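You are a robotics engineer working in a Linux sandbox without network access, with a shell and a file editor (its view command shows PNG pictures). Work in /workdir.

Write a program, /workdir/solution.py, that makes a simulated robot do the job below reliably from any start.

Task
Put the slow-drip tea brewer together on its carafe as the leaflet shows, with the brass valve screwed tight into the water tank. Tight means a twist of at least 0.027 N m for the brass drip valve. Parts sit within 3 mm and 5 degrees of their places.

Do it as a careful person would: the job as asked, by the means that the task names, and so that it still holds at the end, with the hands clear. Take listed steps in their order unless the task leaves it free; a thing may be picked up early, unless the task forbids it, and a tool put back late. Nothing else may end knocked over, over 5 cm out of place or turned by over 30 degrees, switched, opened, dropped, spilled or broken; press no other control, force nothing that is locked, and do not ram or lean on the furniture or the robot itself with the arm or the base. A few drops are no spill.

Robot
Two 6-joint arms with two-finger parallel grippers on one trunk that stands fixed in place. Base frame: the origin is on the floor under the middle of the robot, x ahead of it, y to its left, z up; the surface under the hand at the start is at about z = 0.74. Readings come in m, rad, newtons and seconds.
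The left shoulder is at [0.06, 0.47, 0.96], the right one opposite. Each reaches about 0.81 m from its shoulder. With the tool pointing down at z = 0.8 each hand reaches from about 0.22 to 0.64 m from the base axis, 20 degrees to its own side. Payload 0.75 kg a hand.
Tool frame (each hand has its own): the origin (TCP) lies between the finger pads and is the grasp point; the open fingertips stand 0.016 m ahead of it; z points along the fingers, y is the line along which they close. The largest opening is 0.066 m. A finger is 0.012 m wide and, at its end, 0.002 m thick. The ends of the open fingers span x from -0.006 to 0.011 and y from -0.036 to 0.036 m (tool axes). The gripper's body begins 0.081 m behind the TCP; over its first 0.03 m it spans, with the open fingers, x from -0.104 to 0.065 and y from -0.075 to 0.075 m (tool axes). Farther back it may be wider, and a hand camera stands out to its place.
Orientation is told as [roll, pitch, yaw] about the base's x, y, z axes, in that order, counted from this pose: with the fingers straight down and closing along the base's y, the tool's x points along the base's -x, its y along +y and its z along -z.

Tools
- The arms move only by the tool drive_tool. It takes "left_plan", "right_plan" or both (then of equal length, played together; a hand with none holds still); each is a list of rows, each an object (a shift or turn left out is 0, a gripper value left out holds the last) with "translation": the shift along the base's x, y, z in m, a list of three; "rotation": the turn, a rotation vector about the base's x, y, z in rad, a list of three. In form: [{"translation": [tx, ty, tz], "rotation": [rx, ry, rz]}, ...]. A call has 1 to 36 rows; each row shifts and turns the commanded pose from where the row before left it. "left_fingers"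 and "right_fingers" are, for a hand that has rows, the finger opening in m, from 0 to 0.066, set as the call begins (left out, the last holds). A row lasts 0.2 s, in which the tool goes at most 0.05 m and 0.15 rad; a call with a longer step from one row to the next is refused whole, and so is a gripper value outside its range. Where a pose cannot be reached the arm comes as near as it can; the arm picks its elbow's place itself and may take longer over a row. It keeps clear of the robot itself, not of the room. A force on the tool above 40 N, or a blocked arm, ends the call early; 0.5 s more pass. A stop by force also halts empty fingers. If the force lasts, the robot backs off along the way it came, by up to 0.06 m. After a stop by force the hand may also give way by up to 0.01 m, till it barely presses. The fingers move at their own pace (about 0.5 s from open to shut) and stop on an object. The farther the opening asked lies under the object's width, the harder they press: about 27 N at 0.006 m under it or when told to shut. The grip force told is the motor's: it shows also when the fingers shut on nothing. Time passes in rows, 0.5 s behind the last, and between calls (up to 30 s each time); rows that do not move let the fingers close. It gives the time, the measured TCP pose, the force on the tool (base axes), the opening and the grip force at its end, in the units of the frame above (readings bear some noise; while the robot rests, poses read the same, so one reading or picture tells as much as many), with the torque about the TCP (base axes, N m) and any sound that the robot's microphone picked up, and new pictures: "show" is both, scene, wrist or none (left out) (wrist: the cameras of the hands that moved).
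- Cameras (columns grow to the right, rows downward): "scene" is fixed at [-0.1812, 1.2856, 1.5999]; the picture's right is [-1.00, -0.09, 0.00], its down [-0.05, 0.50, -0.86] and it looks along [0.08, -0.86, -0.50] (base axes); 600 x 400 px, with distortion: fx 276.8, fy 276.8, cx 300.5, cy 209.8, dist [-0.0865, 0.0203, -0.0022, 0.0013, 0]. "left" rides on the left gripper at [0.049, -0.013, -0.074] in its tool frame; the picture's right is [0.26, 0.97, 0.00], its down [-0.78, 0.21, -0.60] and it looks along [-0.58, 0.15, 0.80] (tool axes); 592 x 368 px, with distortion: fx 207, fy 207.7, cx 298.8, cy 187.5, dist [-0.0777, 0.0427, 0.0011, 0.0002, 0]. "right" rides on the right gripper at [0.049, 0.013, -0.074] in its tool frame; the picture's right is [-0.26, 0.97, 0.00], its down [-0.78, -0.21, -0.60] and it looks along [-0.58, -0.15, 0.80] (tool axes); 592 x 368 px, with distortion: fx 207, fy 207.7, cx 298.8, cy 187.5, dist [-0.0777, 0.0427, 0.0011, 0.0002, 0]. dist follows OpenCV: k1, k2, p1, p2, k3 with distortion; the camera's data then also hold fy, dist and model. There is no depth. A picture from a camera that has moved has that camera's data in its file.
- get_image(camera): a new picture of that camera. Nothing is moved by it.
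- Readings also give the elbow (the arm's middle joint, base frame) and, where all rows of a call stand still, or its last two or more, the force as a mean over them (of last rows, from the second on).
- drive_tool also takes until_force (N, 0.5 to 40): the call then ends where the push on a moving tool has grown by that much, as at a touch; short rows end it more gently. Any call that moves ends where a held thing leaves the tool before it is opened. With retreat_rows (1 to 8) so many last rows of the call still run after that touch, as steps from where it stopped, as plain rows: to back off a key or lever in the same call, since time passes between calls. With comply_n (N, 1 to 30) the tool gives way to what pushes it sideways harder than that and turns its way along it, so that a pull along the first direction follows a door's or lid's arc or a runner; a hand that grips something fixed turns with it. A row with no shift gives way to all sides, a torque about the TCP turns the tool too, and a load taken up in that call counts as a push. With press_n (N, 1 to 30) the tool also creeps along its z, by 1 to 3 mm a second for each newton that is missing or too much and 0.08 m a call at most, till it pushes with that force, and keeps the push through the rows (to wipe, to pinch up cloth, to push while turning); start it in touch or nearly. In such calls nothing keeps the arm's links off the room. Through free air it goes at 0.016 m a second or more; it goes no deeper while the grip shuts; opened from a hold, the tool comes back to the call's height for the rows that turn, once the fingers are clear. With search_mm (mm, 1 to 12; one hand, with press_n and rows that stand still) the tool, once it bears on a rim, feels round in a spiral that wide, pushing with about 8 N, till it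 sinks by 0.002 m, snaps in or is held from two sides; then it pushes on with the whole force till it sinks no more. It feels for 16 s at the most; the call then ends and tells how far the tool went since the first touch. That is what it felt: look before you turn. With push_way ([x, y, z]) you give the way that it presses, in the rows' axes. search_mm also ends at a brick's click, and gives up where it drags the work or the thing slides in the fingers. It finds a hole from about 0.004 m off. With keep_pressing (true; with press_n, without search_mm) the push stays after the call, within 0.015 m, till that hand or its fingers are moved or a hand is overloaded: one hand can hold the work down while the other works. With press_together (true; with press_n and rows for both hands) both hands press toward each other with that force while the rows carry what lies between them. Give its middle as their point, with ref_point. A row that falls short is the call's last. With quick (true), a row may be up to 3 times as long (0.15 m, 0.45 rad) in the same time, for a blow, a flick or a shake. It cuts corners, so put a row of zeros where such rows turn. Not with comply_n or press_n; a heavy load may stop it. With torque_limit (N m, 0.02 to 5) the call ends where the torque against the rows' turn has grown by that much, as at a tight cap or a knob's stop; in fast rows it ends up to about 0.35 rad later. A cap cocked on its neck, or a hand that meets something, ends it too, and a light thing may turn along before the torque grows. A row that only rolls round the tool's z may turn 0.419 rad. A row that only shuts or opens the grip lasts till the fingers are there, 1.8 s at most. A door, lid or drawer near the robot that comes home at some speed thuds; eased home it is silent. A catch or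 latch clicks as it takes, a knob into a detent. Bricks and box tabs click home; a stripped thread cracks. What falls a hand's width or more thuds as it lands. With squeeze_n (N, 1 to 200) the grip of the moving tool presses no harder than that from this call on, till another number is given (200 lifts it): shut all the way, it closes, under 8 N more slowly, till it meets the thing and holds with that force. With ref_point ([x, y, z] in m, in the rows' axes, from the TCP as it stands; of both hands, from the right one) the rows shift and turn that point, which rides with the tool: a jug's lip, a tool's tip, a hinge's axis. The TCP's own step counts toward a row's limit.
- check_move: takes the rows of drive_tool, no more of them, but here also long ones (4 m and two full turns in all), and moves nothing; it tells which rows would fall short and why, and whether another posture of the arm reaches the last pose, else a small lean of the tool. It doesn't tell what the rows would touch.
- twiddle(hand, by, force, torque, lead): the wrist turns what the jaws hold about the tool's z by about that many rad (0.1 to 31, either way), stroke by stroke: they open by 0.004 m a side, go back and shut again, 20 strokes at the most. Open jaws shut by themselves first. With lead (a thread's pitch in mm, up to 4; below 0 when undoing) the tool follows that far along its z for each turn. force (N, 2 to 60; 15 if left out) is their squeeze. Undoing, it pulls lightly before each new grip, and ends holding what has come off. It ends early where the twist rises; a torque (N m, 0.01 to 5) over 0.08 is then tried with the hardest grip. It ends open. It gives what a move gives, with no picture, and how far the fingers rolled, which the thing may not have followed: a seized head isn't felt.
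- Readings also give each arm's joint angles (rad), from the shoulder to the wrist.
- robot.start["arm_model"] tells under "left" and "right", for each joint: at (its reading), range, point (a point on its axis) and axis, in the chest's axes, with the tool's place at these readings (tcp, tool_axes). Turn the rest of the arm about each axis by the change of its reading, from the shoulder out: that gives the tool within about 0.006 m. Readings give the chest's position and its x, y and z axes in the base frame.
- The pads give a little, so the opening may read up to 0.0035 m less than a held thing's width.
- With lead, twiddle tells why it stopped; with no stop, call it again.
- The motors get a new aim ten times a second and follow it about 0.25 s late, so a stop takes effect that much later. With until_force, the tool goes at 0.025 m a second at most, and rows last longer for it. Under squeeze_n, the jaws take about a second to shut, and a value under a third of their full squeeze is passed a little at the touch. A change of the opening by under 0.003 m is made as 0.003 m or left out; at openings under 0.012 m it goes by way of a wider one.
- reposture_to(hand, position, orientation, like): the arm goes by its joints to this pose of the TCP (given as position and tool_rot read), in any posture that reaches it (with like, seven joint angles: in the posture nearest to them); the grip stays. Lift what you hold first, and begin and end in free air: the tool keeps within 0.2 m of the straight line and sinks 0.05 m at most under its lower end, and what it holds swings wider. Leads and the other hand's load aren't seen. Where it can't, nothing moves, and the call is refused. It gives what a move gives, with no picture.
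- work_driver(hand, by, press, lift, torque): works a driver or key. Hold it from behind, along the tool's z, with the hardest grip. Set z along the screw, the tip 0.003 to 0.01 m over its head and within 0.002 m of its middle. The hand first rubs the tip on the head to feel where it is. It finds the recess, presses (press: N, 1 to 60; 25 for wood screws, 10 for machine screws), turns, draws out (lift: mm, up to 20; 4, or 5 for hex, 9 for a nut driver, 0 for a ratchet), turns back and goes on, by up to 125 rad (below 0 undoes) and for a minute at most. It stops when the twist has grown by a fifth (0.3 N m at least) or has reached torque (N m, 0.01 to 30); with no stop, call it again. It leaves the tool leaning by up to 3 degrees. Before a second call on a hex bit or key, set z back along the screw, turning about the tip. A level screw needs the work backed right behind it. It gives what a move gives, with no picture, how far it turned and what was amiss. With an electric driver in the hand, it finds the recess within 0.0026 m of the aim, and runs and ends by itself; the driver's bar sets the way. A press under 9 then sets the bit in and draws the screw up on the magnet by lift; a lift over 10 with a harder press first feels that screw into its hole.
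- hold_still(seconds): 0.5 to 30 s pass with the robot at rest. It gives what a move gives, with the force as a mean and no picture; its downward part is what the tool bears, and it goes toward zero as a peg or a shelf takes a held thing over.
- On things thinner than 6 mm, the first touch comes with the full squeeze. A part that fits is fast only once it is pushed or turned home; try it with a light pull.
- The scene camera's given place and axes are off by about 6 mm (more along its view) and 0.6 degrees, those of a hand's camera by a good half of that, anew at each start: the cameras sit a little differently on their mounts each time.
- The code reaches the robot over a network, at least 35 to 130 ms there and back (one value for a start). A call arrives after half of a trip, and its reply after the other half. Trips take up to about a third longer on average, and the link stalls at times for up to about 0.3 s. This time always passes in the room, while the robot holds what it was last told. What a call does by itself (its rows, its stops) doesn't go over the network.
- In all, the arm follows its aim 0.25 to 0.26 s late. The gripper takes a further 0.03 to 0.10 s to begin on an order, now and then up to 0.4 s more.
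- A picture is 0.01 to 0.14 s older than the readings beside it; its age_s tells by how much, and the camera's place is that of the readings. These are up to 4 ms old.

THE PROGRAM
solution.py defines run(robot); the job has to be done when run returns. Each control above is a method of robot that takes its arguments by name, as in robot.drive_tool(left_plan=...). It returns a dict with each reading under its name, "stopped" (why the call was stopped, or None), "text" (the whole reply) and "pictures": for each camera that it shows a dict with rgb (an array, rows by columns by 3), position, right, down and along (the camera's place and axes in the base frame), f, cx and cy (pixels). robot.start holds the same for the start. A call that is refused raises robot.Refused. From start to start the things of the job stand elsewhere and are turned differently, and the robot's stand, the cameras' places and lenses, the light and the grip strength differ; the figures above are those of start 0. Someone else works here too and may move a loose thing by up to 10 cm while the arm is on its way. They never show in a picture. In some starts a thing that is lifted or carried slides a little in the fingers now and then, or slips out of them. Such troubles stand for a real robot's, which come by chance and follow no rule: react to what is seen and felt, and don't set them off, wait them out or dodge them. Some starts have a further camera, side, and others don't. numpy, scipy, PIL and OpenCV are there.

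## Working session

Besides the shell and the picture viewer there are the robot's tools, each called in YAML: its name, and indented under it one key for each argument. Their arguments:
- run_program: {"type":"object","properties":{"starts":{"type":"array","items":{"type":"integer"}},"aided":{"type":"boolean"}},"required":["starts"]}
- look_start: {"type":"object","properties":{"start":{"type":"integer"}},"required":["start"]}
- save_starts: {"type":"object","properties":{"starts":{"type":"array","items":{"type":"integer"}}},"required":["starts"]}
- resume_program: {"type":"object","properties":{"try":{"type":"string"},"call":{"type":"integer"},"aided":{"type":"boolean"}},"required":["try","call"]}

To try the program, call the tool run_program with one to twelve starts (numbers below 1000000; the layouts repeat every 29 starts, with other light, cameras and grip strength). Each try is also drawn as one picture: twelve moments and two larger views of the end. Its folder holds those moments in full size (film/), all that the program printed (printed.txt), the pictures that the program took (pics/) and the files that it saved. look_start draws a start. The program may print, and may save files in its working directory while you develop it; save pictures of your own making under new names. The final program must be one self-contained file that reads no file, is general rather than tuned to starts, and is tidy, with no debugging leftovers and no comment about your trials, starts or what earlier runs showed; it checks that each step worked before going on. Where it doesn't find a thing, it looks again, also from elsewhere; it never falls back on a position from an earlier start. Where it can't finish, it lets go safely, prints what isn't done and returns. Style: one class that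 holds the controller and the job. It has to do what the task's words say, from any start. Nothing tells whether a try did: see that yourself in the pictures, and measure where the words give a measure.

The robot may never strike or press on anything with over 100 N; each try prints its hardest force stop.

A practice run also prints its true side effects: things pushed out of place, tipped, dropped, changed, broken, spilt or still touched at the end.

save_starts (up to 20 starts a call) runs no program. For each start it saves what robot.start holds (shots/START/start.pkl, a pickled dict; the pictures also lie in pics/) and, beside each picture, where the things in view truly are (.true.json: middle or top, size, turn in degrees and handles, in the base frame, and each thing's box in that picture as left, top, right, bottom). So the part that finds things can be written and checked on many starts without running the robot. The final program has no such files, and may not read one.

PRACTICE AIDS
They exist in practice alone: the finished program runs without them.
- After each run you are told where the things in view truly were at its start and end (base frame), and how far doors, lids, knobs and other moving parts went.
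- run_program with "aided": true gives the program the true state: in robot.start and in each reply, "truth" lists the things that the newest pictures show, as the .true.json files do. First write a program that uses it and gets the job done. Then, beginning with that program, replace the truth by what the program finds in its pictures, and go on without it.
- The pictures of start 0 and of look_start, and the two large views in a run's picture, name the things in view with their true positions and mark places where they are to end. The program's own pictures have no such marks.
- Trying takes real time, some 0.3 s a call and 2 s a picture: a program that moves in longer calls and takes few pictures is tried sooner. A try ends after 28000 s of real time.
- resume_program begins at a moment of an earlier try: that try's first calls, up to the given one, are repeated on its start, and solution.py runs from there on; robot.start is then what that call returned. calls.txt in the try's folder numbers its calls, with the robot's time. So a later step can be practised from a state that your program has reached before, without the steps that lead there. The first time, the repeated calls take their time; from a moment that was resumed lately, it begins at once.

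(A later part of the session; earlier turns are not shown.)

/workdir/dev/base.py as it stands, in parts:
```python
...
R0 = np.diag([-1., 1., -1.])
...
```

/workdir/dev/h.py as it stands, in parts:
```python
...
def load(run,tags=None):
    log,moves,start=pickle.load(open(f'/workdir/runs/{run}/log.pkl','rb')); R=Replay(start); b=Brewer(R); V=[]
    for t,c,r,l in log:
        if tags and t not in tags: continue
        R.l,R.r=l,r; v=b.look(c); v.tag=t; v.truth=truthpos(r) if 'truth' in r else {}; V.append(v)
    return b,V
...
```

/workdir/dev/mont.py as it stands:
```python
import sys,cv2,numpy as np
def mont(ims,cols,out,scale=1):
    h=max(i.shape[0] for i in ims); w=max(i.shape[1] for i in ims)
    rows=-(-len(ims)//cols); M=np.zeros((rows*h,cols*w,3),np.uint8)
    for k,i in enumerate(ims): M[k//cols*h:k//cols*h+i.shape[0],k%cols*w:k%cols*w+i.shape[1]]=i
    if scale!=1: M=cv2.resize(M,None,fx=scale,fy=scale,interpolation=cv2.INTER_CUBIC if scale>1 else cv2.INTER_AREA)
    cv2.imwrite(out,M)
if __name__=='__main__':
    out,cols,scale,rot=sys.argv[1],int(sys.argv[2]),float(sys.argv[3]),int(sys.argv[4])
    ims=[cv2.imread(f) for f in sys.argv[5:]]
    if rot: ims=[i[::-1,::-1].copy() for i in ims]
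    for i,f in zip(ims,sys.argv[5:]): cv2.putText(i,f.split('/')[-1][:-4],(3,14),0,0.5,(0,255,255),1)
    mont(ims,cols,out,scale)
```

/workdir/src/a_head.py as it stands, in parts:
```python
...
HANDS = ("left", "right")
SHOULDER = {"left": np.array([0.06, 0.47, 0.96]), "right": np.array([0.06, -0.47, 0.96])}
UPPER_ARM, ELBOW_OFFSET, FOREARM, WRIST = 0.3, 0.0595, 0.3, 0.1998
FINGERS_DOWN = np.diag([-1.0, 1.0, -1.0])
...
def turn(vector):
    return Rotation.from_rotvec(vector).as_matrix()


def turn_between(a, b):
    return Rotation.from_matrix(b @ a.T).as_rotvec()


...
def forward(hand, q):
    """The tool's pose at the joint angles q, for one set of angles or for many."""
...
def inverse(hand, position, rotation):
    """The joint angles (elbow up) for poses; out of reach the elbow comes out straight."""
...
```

run_program:
  starts: [1,2,3]
  aided: true

```text
start 1: the program ran to its end; ended at 354 s after 313 calls; force stops 0; side effects: none; picture: runs/025_start1/film.png
truly, at the start (base frame, m): glass carafe middle [0.467, 0.003, 0.784], turned -154.0 degrees; black collar middle [0.329, 0.117, 0.753], turned 15.0 degrees; short glass chamber middle [0.554, -0.357, 0.769], turned -103.0 degrees; steel flower basket middle [0.326, -0.142, 0.763], turned 138.0 degrees; copper shower plate middle [0.458, -0.24, 0.75], turned 141.0 degrees; blue-striped water tank middle [0.587, -0.19, 0.775], turned 87.0 degrees; bamboo lid middle [0.547, 0.181, 0.749], turned -65.0 degrees; brass drip valve middle [0.387, 0.248, 0.803], turned -110.0 degrees; bamboo valve holder middle [0.387, 0.248, 0.751], turned -110.0 degrees; leaflet middle [0.768, 0.006, 0.873], turned -92.0 degrees
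truly, at the end (base frame, m): glass carafe middle [0.467, 0.003, 0.784], turned -154.0 degrees; black collar middle [0.329, 0.117, 0.753], turned 15.0 degrees; short glass chamber middle [0.554, -0.357, 0.769], turned -103.0 degrees; steel flower basket middle [0.326, -0.142, 0.763], turned 138.0 degrees; copper shower plate middle [0.458, -0.24, 0.75], turned 141.0 degrees; blue-striped water tank middle [0.587, -0.19, 0.775], turned 87.0 degrees; bamboo lid middle [0.547, 0.181, 0.749], turned -65.0 degrees; brass drip valve middle [0.387, 0.248, 0.803], turned -110.0 degrees; pink-capped rose tube middle [0.184, 0.831, 0.798], turned 20.0 degrees; blue-capped pea flower tube middle [0.128, 0.831, 0.798], turned -25.0 degrees

start 2: the program ran to its end; ended at 344 s after 313 calls; force stops 0; side effects: none; picture: runs/025_start2/film.png
truly, at the start (base frame, m): glass carafe middle [0.451, -0.157, 0.784], turned 41.0 degrees; black collar middle [0.485, 0.119, 0.753], turned -68.0 degrees; short glass chamber middle [0.401, -0.029, 0.769], turned -32.0 degrees; steel flower basket middle [0.605, 0.124, 0.763], turned -62.0 degrees; copper shower plate middle [0.407, -0.286, 0.75], turned 55.0 degrees; blue-striped water tank middle [0.664, -0.266, 0.775], turned 92.0 degrees; bamboo lid middle [0.548, 0.343, 0.749], turned 4.0 degrees; brass drip valve middle [0.559, 0.24, 0.803], turned -97.0 degrees; bamboo valve holder middle [0.559, 0.24, 0.751], turned -97.0 degrees
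truly, at the end (base frame, m): glass carafe middle [0.451, -0.157, 0.784], turned 41.0 degrees; black collar middle [0.485, 0.119, 0.753], turned -68.0 degrees; short glass chamber middle [0.401, -0.029, 0.769], turned -32.0 degrees; steel flower basket middle [0.605, 0.124, 0.763], turned -62.0 degrees; copper shower plate middle [0.407, -0.286, 0.75], turned 55.0 degrees; blue-striped water tank middle [0.664, -0.266, 0.775], turned 92.0 degrees; bamboo lid middle [0.548, 0.343, 0.749], turned 4.0 degrees; brass drip valve middle [0.559, 0.24, 0.803], turned -97.0 degrees; pink-capped rose tube middle [0.234, 0.831, 0.798], turned 20.0 degrees; blue-capped pea flower tube middle [0.178, 0.831, 0.798], turned -25.0 degrees; yellow-capped chamomile tube middle [0.122, 0.831, 0.798], turned -7.0 degrees

start 3: the program ran to its end; ended at 349 s after 313 calls; force stops 0; side effects: none; picture: runs/025_start3/film.png
truly, at the start (base frame, m): glass carafe middle [0.484, -0.081, 0.784], turned -86.0 degrees; black collar middle [0.47, 0.347, 0.753], turned -63.0 degrees; short glass chamber middle [0.485, -0.357, 0.769], turned -111.0 degrees; steel flower basket middle [0.54, 0.076, 0.763], turned 160.0 degrees; copper shower plate middle [0.598, -0.186, 0.75], turned -162.0 degrees; blue-striped water tank middle [0.446, 0.062, 0.775], turned 162.0 degrees; bamboo lid middle [0.543, 0.222, 0.749], turned 22.0 degrees; brass drip valve middle [0.417, 0.158, 0.803], turned -78.0 degrees; bamboo valve holder middle [0.417, 0.158, 0.751], turned -78.0 degrees
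truly, at the end (base frame, m): glass carafe middle [0.484, -0.081, 0.784], turned -86.0 degrees; black collar middle [0.47, 0.347, 0.753], turned -63.0 degrees; short glass chamber middle [0.485, -0.357, 0.769], turned -111.0 degrees; steel flower basket middle [0.547, 0.07, 0.763], turned 168.0 degrees; copper shower plate middle [0.598, -0.186, 0.75], turned -162.0 degrees; blue-striped water tank middle [0.446, 0.062, 0.775], turned 162.0 degrees; bamboo lid middle [0.543, 0.222, 0.749], turned 22.0 degrees; brass drip valve middle [0.486, 0.124, 0.748], turned 13.0 degrees
```

View /workdir/runs/025_start3/film.png

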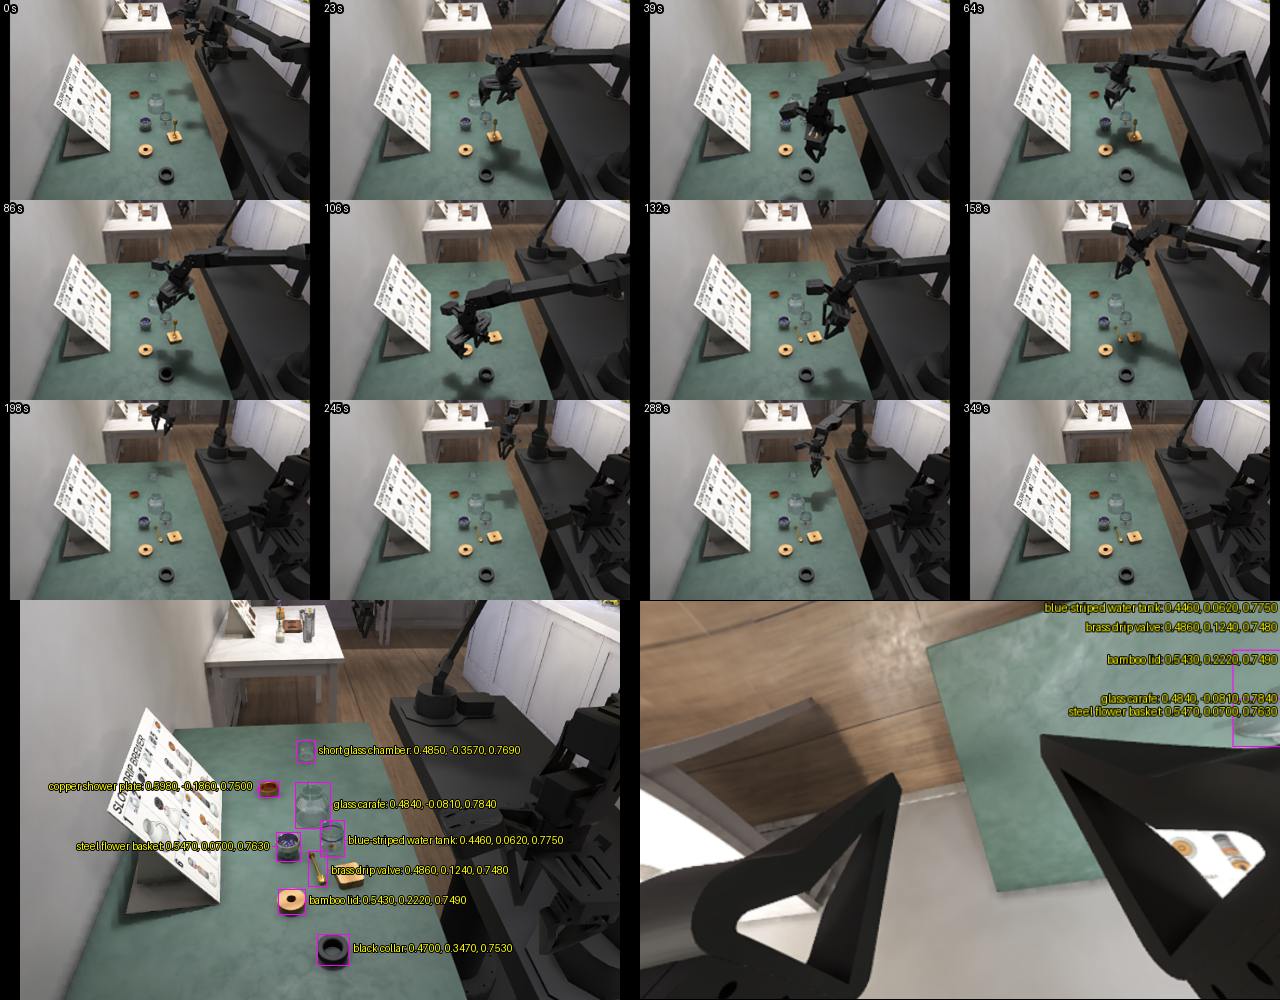

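```bash
cd /workdir && cat > dev/an10.py <<'E'
from h import *
np.set_printoptions(precision=1)
for st in (1,2,3):
    L=pickle.load(open(f'/workdir/runs/025_start{st}/L.pkl','rb'))
    for h in HANDS:
        D=[l for l in L if l[0]==h]; print(st,h,'fails',sum(not l[7] for l in D), 'min z',min(forward(h,x)[0][2] for l in D for x in np.linspace(l[5],l[6],10)))
        q=np.array([l[6] for l in D]); tr=np.array([l[4]-l[6] for l in D])*1e3; mv=np.array([l[6]-l[5] for l in D]); way=np.sign(np.array([l[4]-l[3] for l in D])); tag=np.array([l[1]+str(l[2] if l[1]=='rev' else '') for l in D])
        P,R=forward(h,q)
        for j in range(6):
            g={1:[np.sin(q[:,1]+0.2),np.sin(q[:,1]+q[:,2])],2:[np.sin(q[:,1]+q[:,2]),np.sin(q[:,1]+q[:,2]+q[:,4])],4:[np.sin(q[:,1]+q[:,2]+q[:,4])]}.get(j,[])
            A=np.c_[tuple([np.ones(len(q))]+g+[way[:,j]]+[way[:,j]*x for x in g[:1]])]; ok=abs(mv[:,j])>0.002
            c=np.linalg.lstsq(A[ok],tr[ok,j],rcond=None)[0]; r=tr[:,j]-A@c
            print('  j',j,c,'rms %.1f'%r[ok].std(),{str(t):(round(float((r*way[:,j])[ok&(tag==t)].mean()),1),round(float(r[ok&(tag==t)].std()),1)) for t in sorted(set(tag))})
E
cd dev; python an10.py
```

```text
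1 left fails 0 min z 0.8440999999999999
  j 0 [0.1 2.3] rms 2.2 {'big': (-0.7, 2.4), 'on': (-0.1, 2.0), 'rev1': (0.8, 2.4), 'rev2': (-0.4, 2.0), 'rev4': (0.4, 1.7)}
  j 1 [-16.6 -15.1   1.4  17.4   5.8] rms 3.0 {'big': (-0.3, 5.2), 'on': (-0.6, 2.5), 'rev1': (1.9, 3.2), 'rev2': (-0.3, 2.3), 'rev4': (-0.1, 1.8)}
  j 2 [  9.1 -17.1   0.3  14.1  -6.4] rms 3.7 {'big': (2.4, 4.7), 'on': (-0.7, 3.5), 'rev1': (-0.3, 3.9), 'rev2': (0.6, 3.2), 'rev4': (0.0, 3.5)}
  j 3 [-0.4  2.6] rms 3.0 {'big': (2.3, 3.7), 'on': (-0.9, 3.0), 'rev1': (0.1, 2.9), 'rev2': (0.4, 2.7), 'rev4': (0.4, 2.3)}
  j 4 [ 0.1 -5.3  4.1  0. ] rms 3.4 {'big': (0.9, 2.8), 'on': (-0.4, 3.6), 'rev1': (-0.3, 3.7), 'rev2': (1.1, 3.6), 'rev4': (-0.8, 1.9)}
  j 5 [-0.   2.3] rms 3.9 {'big': (1.1, 3.1), 'on': (-0.3, 4.1), 'rev1': (-0.5, 4.3), 'rev2': (0.9, 3.4), 'rev4': (-0.7, 3.7)}
1 right fails 0 min z 0.8701
  j 0 [0.1 3.3] rms 2.1 {'big': (0.3, 2.3), 'on': (-0.2, 1.9), 'rev1': (0.4, 2.6), 'rev2': (0.3, 1.7), 'rev4': (-0.8, 2.3)}
  j 1 [ 16.5 -19.9 -30.9  15.   10. ] rms 2.7 {'big': (0.9, 3.0), 'on': (-0.5, 2.5), 'rev1': (0.0, 3.4), 'rev2': (0.4, 2.2), 'rev4': (0.9, 2.0)}
  j 2 [-14.7   7.6   4.4   8.6  -0.2] rms 3.9 {'big': (1.6, 4.2), 'on': (-1.2, 3.7), 'rev1': (1.0, 4.6), 'rev2': (1.2, 3.5), 'rev4': (-0.7, 3.1)}
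  j 3 [-0.7  2.2] rms 3.4 {'big': (-0.8, 2.4), 'on': (0.1, 3.2), 'rev1': (0.5, 4.4), 'rev2': (-0.0, 3.0), 'rev4': (-0.7, 3.2)}
  j 4 [-0.5 -6.1  3.5 -0.4] rms 3.4 {'big': (1.2, 3.0), 'on': (-0.4, 3.6), 'rev1': (1.1, 3.5), 'rev2': (-0.4, 2.9), 'rev4': (-1.4, 3.4)}
  j 5 [-0.5  2.7] rms 4.0 {'big': (2.4, 4.1), 'on': (-0.9, 4.3), 'rev1': (0.3, 4.5), 'rev2': (0.9, 3.2), 'rev4': (-1.2, 2.9)}
2 left fails 0 min z 0.8461999999999998
  j 0 [-0.  3.] rms 1.9 {'big': (1.2, 2.5), 'on': (-0.2, 1.6), 'rev1': (0.2, 2.0), 'rev2': (-0.4, 1.9), 'rev4': (-0.1, 1.8)}
  j 1 [-16.1 -18.4   2.6  16.7   7. ] rms 2.5 {'big': (1.2, 2.8), 'on': (-0.8, 2.1), 'rev1': (1.0, 2.8), 'rev2': (0.7, 2.3), 'rev4': (-0.7, 2.7)}
  j 2 [ 17.  -24.1  -6.3  19.9 -12. ] rms 3.6 {'big': (2.0, 3.6), 'on': (-1.0, 3.4), 'rev1': (1.0, 4.2), 'rev2': (0.7, 3.4), 'rev4': (-1.0, 3.4)}
  j 3 [0.3 2.2] rms 2.9 {'big': (1.9, 4.4), 'on': (-0.6, 2.9), 'rev1': (0.4, 2.2), 'rev2': (-0.4, 2.3), 'rev4': (0.2, 2.5)}
  j 4 [ 0.  -1.7  3.5  1. ] rms 3.4 {'big': (-0.2, 4.4), 'on': (-0.6, 3.1), 'rev1': (1.4, 3.5), 'rev2': (0.9, 3.0), 'rev4': (-1.7, 3.3)}
  j 5 [0.1 2.7] rms 3.8 {'big': (2.6, 4.7), 'on': (-0.5, 3.8), 'rev1': (0.1, 3.3), 'rev2': (0.1, 3.9), 'rev4': (-0.9, 3.5)}
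2 right fails 0 min z 0.8691
  j 0 [-0.3  2.6] rms 1.9 {'big': (0.5, 1.6), 'on': (-0.0, 1.9), 'rev1': (0.1, 2.2), 'rev2': (-0.2, 1.6), 'rev4': (-0.4, 1.6)}
  j 1 [ -5.5 -13.1 -10.8  15.3  10. ] rms 2.4 {'big': (0.5, 2.6), 'on': (-0.4, 2.1), 'rev1': (-0.2, 2.9), 'rev2': (0.7, 2.2), 'rev4': (0.2, 2.0)}
  j 2 [ 13.5 -21.5   0.1  -9.6  16.4] rms 3.7 {'big': (2.6, 4.4), 'on': (-0.9, 3.7), 'rev1': (0.5, 2.6), 'rev2': (-0.2, 3.6), 'rev4': (0.8, 3.4)}
  j 3 [0.4 2.7] rms 2.9 {'big': (0.9, 2.7), 'on': (-0.5, 2.7), 'rev1': (0.4, 3.4), 'rev2': (0.1, 2.5), 'rev4': (0.2, 2.3)}
  j 4 [ 0.6 -4.6  3.2 -0.3] rms 3.2 {'big': (1.0, 3.2), 'on': (-0.5, 3.3), 'rev1': (0.9, 2.9), 'rev2': (-0.0, 3.5), 'rev4': (-0.9, 2.2)}
  j 5 [-1.3  2.7] rms 3.6 {'big': (2.2, 3.8), 'on': (0.1, 3.2), 'rev1': (0.0, 4.1), 'rev2': (-0.9, 3.0), 'rev4': (-1.2, 4.4)}
3 left fails 0 min z 0.8462
  j 0 [0.1 2.6] rms 1.6 {'big': (1.1, 2.1), 'on': (-0.5, 1.6), 'rev1': (0.3, 1.8), 'rev2': (0.1, 1.4), 'rev4': (0.3, 0.9)}
  j 1 [ -9.9 -16.8  -4.8  16.8   8.9] rms 2.1 {'big': (0.1, 3.0), 'on': (-0.4, 1.8), 'rev1': (0.7, 2.3), 'rev2': (0.1, 1.5), 'rev4': (0.3, 2.2)}
  j 2 [ 14.  -23.3   3.2  16.3  -9.3] rms 3.3 {'big': (3.0, 5.5), 'on': (-0.9, 2.8), 'rev1': (0.3, 3.0), 'rev2': (0.2, 3.1), 'rev4': (-0.4, 2.5)}
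  j 3 [0.3 2.2] rms 3.2 {'big': (2.8, 4.0), 'on': (-1.0, 3.1), 'rev1': (0.6, 3.8), 'rev2': (0.5, 2.4), 'rev4': (-0.5, 2.9)}
  j 4 [ 1.5 -7.6  2.9  1.1] rms 3.5 {'big': (2.6, 5.2), 'on': (-0.5, 3.2), 'rev1': (0.6, 2.9), 'rev2': (0.1, 3.6), 'rev4': (-2.0, 3.0)}
  j 5 [-0.4  2.2] rms 3.7 {'big': (3.8, 5.1), 'on': (-1.0, 3.5), 'rev1': (0.0, 3.9), 'rev2': (0.1, 2.6), 'rev4': (-0.3, 2.6)}
3 right fails 0 min z 0.8707
  j 0 [0.1 2.9] rms 1.5 {'big': (0.9, 2.0), 'on': (0.0, 1.3), 'rev1': (-0.5, 1.6), 'rev2': (0.1, 1.1), 'rev4': (-0.2, 1.1)}
  j 1 [  3.2 -18.4 -17.3  14.6   9.3] rms 2.2 {'big': (-0.2, 2.2), 'on': (-0.6, 2.0), 'rev1': (0.9, 2.1), 'rev2': (0.3, 2.7), 'rev4': (0.6, 1.9)}
  j 2 [-14.    8.1  -1.5  25.3 -18.2] rms 3.1 {'big': (1.4, 3.4), 'on': (-0.7, 2.7), 'rev1': (0.9, 2.8), 'rev2': (0.5, 3.6), 'rev4': (-0.6, 2.7)}
  j 3 [-0.5  2.1] rms 3.1 {'big': (1.1, 3.1), 'on': (0.4, 3.0), 'rev1': (-0.9, 3.6), 'rev2': (-0.3, 2.9), 'rev4': (0.0, 2.4)}
  j 4 [-0.4 -5.6  3.3 -1. ] rms 3.1 {'big': (2.7, 3.5), 'on': (-0.8, 2.8), 'rev1': (0.7, 2.8), 'rev2': (-0.2, 3.0), 'rev4': (-0.6, 3.1)}
  j 5 [-0.4  2.3] rms 3.5 {'big': (1.9, 4.6), 'on': (-0.1, 2.8), 'rev1': (0.3, 3.7), 'rev2': (-0.3, 3.4), 'rev4': (-1.5, 2.9)}
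```

```bash
cd /workdir && cat > dev/an11.py <<'E'
from h import *
np.set_printoptions(precision=2)
for st in (1,3):
    L=pickle.load(open(f'/workdir/runs/025_start{st}/L.pkl','rb'))
    for h in HANDS[:1]:
        D=[l for l in L if l[0]==h]
        q=np.array([l[6] for l in D]); tr=np.array([l[4]-l[6] for l in D])*1e3; mv=np.array([l[6]-l[5] for l in D]); way=np.sign(np.array([l[4]-l[3] for l in D])); tag=np.array([l[1] for l in D]); Rr=[]
        for j in range(6):
            g={1:[np.sin(q[:,1]+0.2),np.sin(q[:,1]+q[:,2])],2:[np.sin(q[:,1]+q[:,2])]}.get(j,[])
            A=np.c_[tuple([np.ones(len(q))]+g+[way[:,j]]+[way[:,j]*x for x in g[:1]])]; ok=abs(mv[:,j])>0.002
            c=np.linalg.lstsq(A[ok],tr[ok,j],rcond=None)[0]; Rr.append(tr[:,j]-A@c)
        Rr=np.array(Rr).T; print(np.corrcoef(Rr.T)); P,R=forward(h,q); P2,R2=forward(h,q+Rr/1e3); print('pos',((P2-P)*1e3).std(0),'rot',np.array([turn_between(a,b) for a,b in zip(R,R2)]).std(0)*1e3)
        print('lag1',[round(float(np.corrcoef(Rr[1:,j],Rr[:-1,j])[0,1]),2) for j in range(6)])
        if st==3:
            np.set_printoptions(precision=1)
            for i in range(22,44): print(tag[i],(D[i][4]-D[i][3])*1e3,mv[i]*1e3,tr[i])
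E
cd dev; python an11.py
```

```text
[[ 1.    0.14 -0.12 -0.67 -0.09  0.72]
 [ 0.14  1.   -0.52 -0.01  0.27  0.09]
 [-0.12 -0.52  1.    0.07 -0.68 -0.19]
 [-0.67 -0.01  0.07  1.    0.04 -0.63]
 [-0.09  0.27 -0.68  0.04  1.    0.11]
 [ 0.72  0.09 -0.19 -0.63  0.11  1.  ]]
pos [0.77 0.69 1.32] rot [2.86 2.97 2.46]
lag1 [0.33, 0.43, 0.41, 0.06, 0.37, 0.1]
[[ 1.    0.04 -0.11 -0.68  0.05  0.64]
 [ 0.04  1.   -0.58 -0.08  0.41  0.06]
 [-0.11 -0.58  1.    0.1  -0.72 -0.17]
 [-0.68 -0.08  0.1   1.   -0.   -0.65]
 [ 0.05  0.41 -0.72 -0.    1.    0.16]
 [ 0.64  0.06 -0.17 -0.65  0.16  1.  ]]
pos [0.55 0.55 1.08] rot [2.86 3.02 2.48]
lag1 [0.15, 0.22, 0.06, 0.19, 0.13, 0.08]
big [ 344.5 -224.5  118.2    8.9  304.  -323.7] [ 338.3 -191.3  118.1   15.9  297.3 -329.4] [  6.2 -36.   -1.6  -0.3  11.1  -1.2]
rev [ 17.   38.7 -17.2  16.3  18.4 -13.8] [ 17.3   3.2  -5.7  16.9  28.7 -14.3] [  5.9  -0.5 -13.1  -1.    0.7  -0.6]
on [ 7.8  7.6 -6.5  6.7  3.  -1.7] [12.1  7.4 -6.2  0.9  4.7  2.9] [  1.6  -0.3 -13.3   4.8  -1.1  -5.1]
rev [-10.5  45.2 -21.6  13.7  11.9 -12.6] [ -6.3  44.3 -20.   14.5   8.6 -17.3] [ -2.6   0.6 -14.9   4.    2.2  -0.5]
on [-4.4  1.6 -8.   4.7  1.  -6.5] [-6.3  3.5 -8.6  9.7  3.4 -9.2] [ -0.8  -1.3 -14.3  -1.1  -0.3   2.3]
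rev [  8.2  42.7  16.8  13.2  16.  -17. ] [  4.9  40.    5.8   9.6   8.7 -14.4] [ 2.5  1.5 -3.3  2.5  7.1 -0.3]
on [ 1.2  4.6  6.   2.6  4.1 -1.4] [ 4.4  8.9 -0.5  4.5 11.2 -3.7] [-0.7 -2.8  3.1  0.6 -0.1  2. ]
rev [ 15.4  40.  -25.  -15.1 -19.4  -8.4] [ 12.7  37.   -8.4 -13.4 -14.2  -3.6] [  2.    0.2 -13.4  -1.1  -5.2  -2.7]
on [ 1.6  1.5 -6.9 -5.8 -4.5 -1.6] [ 0.3  0.7 -2.1 -4.  -9.1 -3.5] [  3.3   1.  -18.2  -2.9  -0.6  -0.9]
rev [-11.   40.8 -24.   -7.9 -14.9   9.4] [ -6.4  42.9 -26.2  -7.5 -16.6   0.9] [ -1.3  -1.2 -15.9  -3.3   1.    7.6]
on [-6.8  4.2 -7.7 -2.3 -8.   6. ] [ -4.6   7.  -10.9  -6.3  -2.2   9.5] [ -3.5  -4.  -12.8   0.7  -4.7   4.1]
big [ -250.5  -361.3   398.7   182.3  -550.8 -1353. ] [ -248.7  -330.    380.3   176.6  -542.8 -1342.6] [ -5.3 -35.3   5.6   6.5 -12.7  -6.2]
rev [ 16.9  43.8 -20.6 -11.5  18.9  -8.1] [  7.7   5.7   1.4   1.3   0.5 -15.6] [  3.9   2.8 -16.4  -6.3   5.6   1.3]
on [ 6.   6.4 -6.6 -3.3  6.5 -2.1] [  9.9   7.9  -7.1 -12.3   8.9   4.6] [ -0.    1.4 -15.9   2.7   3.3  -5.5]
rev [ -6.8 -39.5  14.9 -16.3 -18.4   9.7] [ -4.8  -5.1   1.1 -11.4 -14.8   2.3] [ -2.  -33.   -2.1  -2.3  -0.4   1.9]
on [-6.  -6.7  7.8 -6.6 -3.9  7.9] [-5.  -6.5  5.5 -9.1 -1.7  4.2] [ -3.  -33.2   0.3   0.2  -2.6   5.6]
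rev [ 15.8  40.2 -24.5  15.3  12.2  15. ] [ 10.4   9.  -13.6  13.5  11.6  19.9] [  2.4  -2.  -10.6   2.   -2.    0.7]
on [ 5.1  1.6 -3.4  1.4  4.   3.6] [ 7.  -0.5 -2.1 -2.3  2.5  9.8] [  0.5   0.  -11.9   5.7  -0.5  -5.5]
rev [ 16.1 -42.5 -24.3  17.   16.   -7.1] [ 10.6  -6.8 -22.5  24.7  17.8 -14.9] [  5.9 -35.7 -13.8  -1.9  -2.3   2.3]
on [ 6.2 -5.1 -6.5  3.9  6.2 -7. ] [10.2 -7.5 -5.2 -2.5  1.9  1.2] [  1.9 -33.3 -15.1   4.4   2.   -5.9]
rev [-14.2 -39.8  21.2  -8.9 -16.5 -10.1] [ -9.3 -40.7   3.2  -3.6  -5.4 -11.9] [ -3.  -32.4   2.8  -0.9  -9.1  -4.1]
on [-2.1 -7.2  5.2 -4.8 -7.8 -1.3] [ -3.8  -5.7   6.2  -0.6 -10.  -10.4] [ -1.3 -33.9   1.8  -5.1  -6.9   5.1]
```

```bash
cd /workdir && cat > dev/an12.py <<'E'
from h import *
np.set_printoptions(precision=2)
def test(name,f):
    out=[]
    for st in (1,3):
        L=pickle.load(open(f'/workdir/runs/025_start{st}/L.pkl','rb')); h='left'
        D=[l for l in L if l[0]==h]; qa=np.array([inverse(h,*f(*forward(h,l[4]))) for l in D])
        q=np.array([l[6] for l in D]); tr=(qa-q)*1e3; mv=np.array([l[6]-l[5] for l in D]); way=np.sign(mv); Rr=[]
        for j in range(6):
            g={1:[np.sin(q[:,1]+0.2),np.sin(q[:,1]+q[:,2])],2:[np.sin(q[:,1]+q[:,2])]}.get(j,[])
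            A=np.c_[tuple([np.ones(len(q))]+g+[way[:,j]]+[way[:,j]*x for x in g[:1]])]; ok=abs(mv[:,j])>0.003
            c=np.linalg.lstsq(A[ok],tr[ok,j],rcond=None)[0]; Rr.append((tr[:,j]-A@c)[ok].std())
        out.append(np.array(Rr))
    print(name,*out)
test('plain',lambda p,R:(p,R))
for seq in ('xyz','XYZ'):
    test(seq,lambda p,R:(p,Rotation.from_euler(seq,np.round(Rotation.from_matrix(R@FINGERS_DOWN).as_euler(seq),2)).as_matrix()@FINGERS_DOWN))
    test(seq+'raw',lambda p,R:(p,Rotation.from_euler(seq,np.round(Rotation.from_matrix(R).as_euler(seq),2)).as_matrix()))
test('rv',lambda p,R:(p,turn(np.round(turn_between(FINGERS_DOWN,R),2))@FINGERS_DOWN))
test('rvraw',lambda p,R:(p,turn(np.round(Rotation.from_matrix(R).as_rotvec(),2))))
test('pos',lambda p,R:(np.round(p,3),R))
test('both',lambda p,R:(np.round(p,3),Rotation.from_euler('xyz',np.round(Rotation.from_matrix(R@FINGERS_DOWN).as_euler('xyz'),2)).as_matrix()@FINGERS_DOWN))
E
cd dev; python an12.py
```

```text
plain [2.21 2.97 4.43 3.23 3.73 3.98] [1.66 4.05 3.32 3.26 3.82 3.73]
xyz [2.69 3.4  5.09 5.14 5.3  6.24] [2.19 4.51 4.78 4.92 5.93 6.86]
xyzraw [2.7  3.47 5.33 4.93 5.53 6.18] [2.24 4.47 4.72 4.9  5.84 5.97]
XYZ [2.65 3.47 5.37 5.25 5.73 5.56] [2.06 4.45 4.46 5.25 5.77 4.94]
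XYZraw [2.67 3.29 5.28 5.57 5.63 5.52] [1.94 4.34 4.17 5.04 5.34 5.22]
rv [2.65 3.55 5.68 5.15 5.63 6.31] [2.07 4.56 4.77 5.09 5.74 6.07]
rvraw [2.5  3.29 5.09 4.45 5.4  5.6 ] [2.07 4.23 4.59 4.9  5.96 5.62]
pos [2.39 3.13 4.86 3.27 3.99 4.12] [1.86 4.07 3.57 3.28 4.02 3.81]
both [2.82 3.54 5.42 5.12 5.45 6.2 ] [2.31 4.5  4.81 4.94 5.93 6.78]
```

```bash
cd /workdir && cat > dev/an13.py <<'E'
from h import *
np.set_printoptions(precision=2)
for st in (1,3):
    L=pickle.load(open(f'/workdir/runs/025_start{st}/L.pkl','rb')); h='left'
    D=[l for l in L if l[0]==h]; qa=np.array([l[4] for l in D])
    q=np.array([l[6] for l in D]); tr=(qa-q); mv=np.array([l[6]-l[5] for l in D]); way=np.sign(mv); M=[]
    for j in range(6):
        g={1:[np.sin(q[:,1]+0.2),np.sin(q[:,1]+q[:,2])],2:[np.sin(q[:,1]+q[:,2])]}.get(j,[])
        A=np.c_[tuple([np.ones(len(q))]+g+[way[:,j]]+[way[:,j]*x for x in g[:1]])]; ok=abs(mv[:,j])>0.003
        c=np.linalg.lstsq(A[ok],tr[ok,j],rcond=None)[0]; M.append(A@c)
    est=q+np.array(M).T; P,R=forward(h,est); P0,R0=forward(h,qa)
    c=lambda x,p:abs(np.exp(2j*np.pi*x/p).mean(0))
    for p in (0.01,np.radians(0.5),np.radians(1)):
        print(p,'xyz',c(Rotation.from_matrix(R@FINGERS_DOWN).as_euler('xyz'),p),'rv',c(Rotation.from_matrix(R@FINGERS_DOWN).as_rotvec(),p),'rvraw',c(Rotation.from_matrix(R).as_rotvec(),p),'q',c(est,p))
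    res=np.array([turn_between(a,b) for a,b in zip(R0,R)])*1e3
    print(np.histogram(res[:,2],np.arange(-10,11,2))[0],np.histogram(res[:,0],np.arange(-10,11,2))[0])
    if st==3:
        for i in range(22,40): print(D[i][1],D[i][2],turn_between(forward(h,D[i][3])[1],R0[i])*1e3,res[i],(P[i]-P0[i])*1e3)
E
cd dev; python an13.py; grep -n "round" ../dev/base.py ../dev/eng.py | head
```

```text
0.01 xyz [0.08 0.09 0.13] rv [0.04 0.13 0.06] rvraw [0.09 0.03 0.03] q [0.08 0.05 0.04 0.08 0.05 0.03]
0.008726646259971648 xyz [0.04 0.05 0.04] rv [0.06 0.16 0.05] rvraw [0.12 0.09 0.02] q [0.13 0.09 0.1  0.1  0.1  0.09]
0.017453292519943295 xyz [0.08 0.05 0.03] rv [0.02 0.13 0.11] rvraw [0.1  0.07 0.12] q [0.1  0.11 0.16 0.06 0.1  0.06]
[ 1  3 10 17 44 43 25  8  1  1] [ 3  2 15 19 35 37 22  8  5  1]
0.01 xyz [0.07 0.08 0.05] rv [0.09 0.04 0.06] rvraw [0.06 0.08 0.16] q [0.02 0.07 0.04 0.04 0.11 0.08]
0.008726646259971648 xyz [0.05 0.09 0.03] rv [0.03 0.05 0.01] rvraw [0.08 0.07 0.1 ] q [0.03 0.1  0.09 0.04 0.19 0.06]
0.017453292519943295 xyz [0.02 0.1  0.09] rv [0.07 0.09 0.12] rvraw [0.16 0.06 0.07] q [0.09 0.06 0.09 0.09 0.08 0.1 ]
[ 0  3 10 23 40 49 19  7  2  1] [ 2  4  8 18 37 32 23 12  5  2]
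big 5 [  1.61 223.91 642.69] [ 0.87 -8.51 -2.93] [ 1.19 -1.13  0.23]
rev 1 [21. 37. 27.] [ 3.07  0.14 -2.57] [ 0.04 -0.68  0.32]
on 1 [7. 3. 8.] [-1.33  2.58 -5.17] [-0.27 -0.03  0.32]
rev 2 [18.01 33.   -1.  ] [-1.81 -0.    2.07] [-0.13 -0.27  0.31]
on 1 [ 3. -6.  1.] [3.48 2.72 1.82] [-0.35  0.01 -0.26]
rev 4 [25.02 71.99 22.01] [-0.73 -2.96  1.95] [-0.03  0.03 -0.2 ]
on 1 [ 5. 14.  2.] [ -0.54 -12.99   6.98] [4.79 0.83 4.25]
rev 1 [-15.  -2.  28.] [-0.8  -0.39  0.22] [0.09 0.09 0.71]
on 1 [-7. -9.  5.] [ 0.82 -1.22  0.21] [-0.41  0.01 -0.34]
rev 2 [ -7.   3. -18.] [ 0.82 -3.21  4.35] [ 0.51 -0.31 -0.47]
on 1 [ -4. -11. -12.] [-2.07  2.69  4.29] [ 0.29 -0.14 -0.7 ]
big 15 [-369.29 -412.86  967.62] [1.84 7.25 2.14] [ 0.08  0.88 -0.23]
rev 1 [ 4. 43. 31.] [10.82  9.37 -2.05] [-3.84  2.21 -5.51]
on 1 [-1.  7. 10.] [-0.18  1.98 -1.97] [-0.16  0.6  -0.65]
rev 2 [-27.   -34.   -11.99] [ 0.04 -0.11 -0.83] [-0.33 -0.1  -0.86]
on 1 [ -3.  -1. -11.] [-3.77  1.43  4.49] [-0.04 -0.09 -0.37]
rev 4 [32. 18. -1.] [2.56 3.68 0.07] [ 0.44  0.09 -0.41]
on 1 [4. 1. 2.] [-15.3  -28.06  -0.85] [-0.81  0.32 14.01]
../dev/base.py:58:        if say or odd or s.last['stopped']: print('go', h, p.round(3), 'err', ((q - p) * 1000).round(1), np.degrees(Rot.from_matrix(Q @ R.T).as_rotvec()).round(2), 'F', s.last[h + '_ft_force'], 'gap', s.last[h + '_finger_gap'], s.last['stopped'],odd or '')
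```

```bash
cd /workdir && cat > dev/an14.py <<'E'
from h import *
np.set_printoptions(precision=1)
A=[]
for st in (1,2,3):
    L=pickle.load(open(f'/workdir/runs/025_start{st}/L.pkl','rb'))
    for h in HANDS:
        D=[l for l in L if l[0]==h]
        q=np.array([l[6] for l in D]); tr=np.array([l[4]-l[6] for l in D])*1e3; mv=np.array([l[6]-l[5] for l in D]); P,R=forward(h,q); W=P-WRIST*R[:,:,2]-SHOULDER[h]
        A.append((q,tr,mv,norm(W[:,:2],axis=1),np.sin(q[:,1]+q[:,2]),np.sin(q[:,1]+q[:,2]+q[:,4])))
for j,gi in((1,3),(2,4),(4,5),(0,3),(3,5),(5,5)):
  for w in(1,-1):
    X=[];Y=[];per=[]
    for a in A:
        ok=a[2][:,j]*w>0.004; X.append(a[gi][ok]); Y.append(a[1][ok,j])
    x,y=np.concatenate(X),np.concatenate(Y); c=np.polyfit(x,y,1); print(j,w,c,'range',np.percentile(x,[5,95])*1e3,'rms %.1f'%(y-np.polyval(c,x)).std(),'per arm',np.array([(b-np.polyval(c,a)).mean() for a,b in zip(X,Y)]))
E
cd dev; python an14.py
```

```text
1 1 [-27.5   9.6] range [292.3 520.4] rms 3.1 per arm [ 0.  -0.2  0.3 -0.5  0.7 -0.8]
1 -1 [-84.5  -5.6] range [260.7 503.8] rms 3.5 per arm [-1.5  0.4 -0.6 -0.1 -0.7  1.5]
2 1 [-18.4  18.2] range [883.6 997.3] rms 4.3 per arm [-0.3  1.7 -0.1 -1.2 -0.6  0.6]
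2 -1 [  6.  -20.6] range [927.  999.7] rms 3.7 per arm [-0.5  0.2 -1.5  1.1 -0.2  0.9]
4 1 [-5.4  3.6] range [-25.2 477.8] rms 3.4 per arm [ 0.4 -1.   1.   0.   0.5 -1.2]
4 -1 [-5.3 -3. ] range [-26.8 529. ] rms 3.6 per arm [-0.8 -0.9  0.1  1.2  1.2 -0.3]
0 1 [0.3 2.6] range [303.3 505. ] rms 1.9 per arm [-0.4  0.5  0.3 -0.5 -0.2  0.3]
0 -1 [ 0.9 -3. ] range [207.1 516.3] rms 1.9 per arm [ 0.7 -0.4 -0.2 -0.2  0.1 -0.2]
3 1 [0.2 1.8] range [-17.5 529.5] rms 3.2 per arm [-0.1 -1.1  0.3  1.1  0.5 -0.9]
3 -1 [ 2.9 -2.9] range [-31.4 478.1] rms 3.2 per arm [-0.5 -0.   0.4  0.2  0.4 -0.4]
5 1 [-6.4  3. ] range [ -0.9 474.9] rms 3.8 per arm [ 0.1 -0.1  0.9 -1.2  0.3 -0.1]
5 -1 [-1.5 -2.2] range [-30.2 518.1] rms 3.8 per arm [ 0.5 -0.5  0.1 -0.7  0.5  0.3]
```

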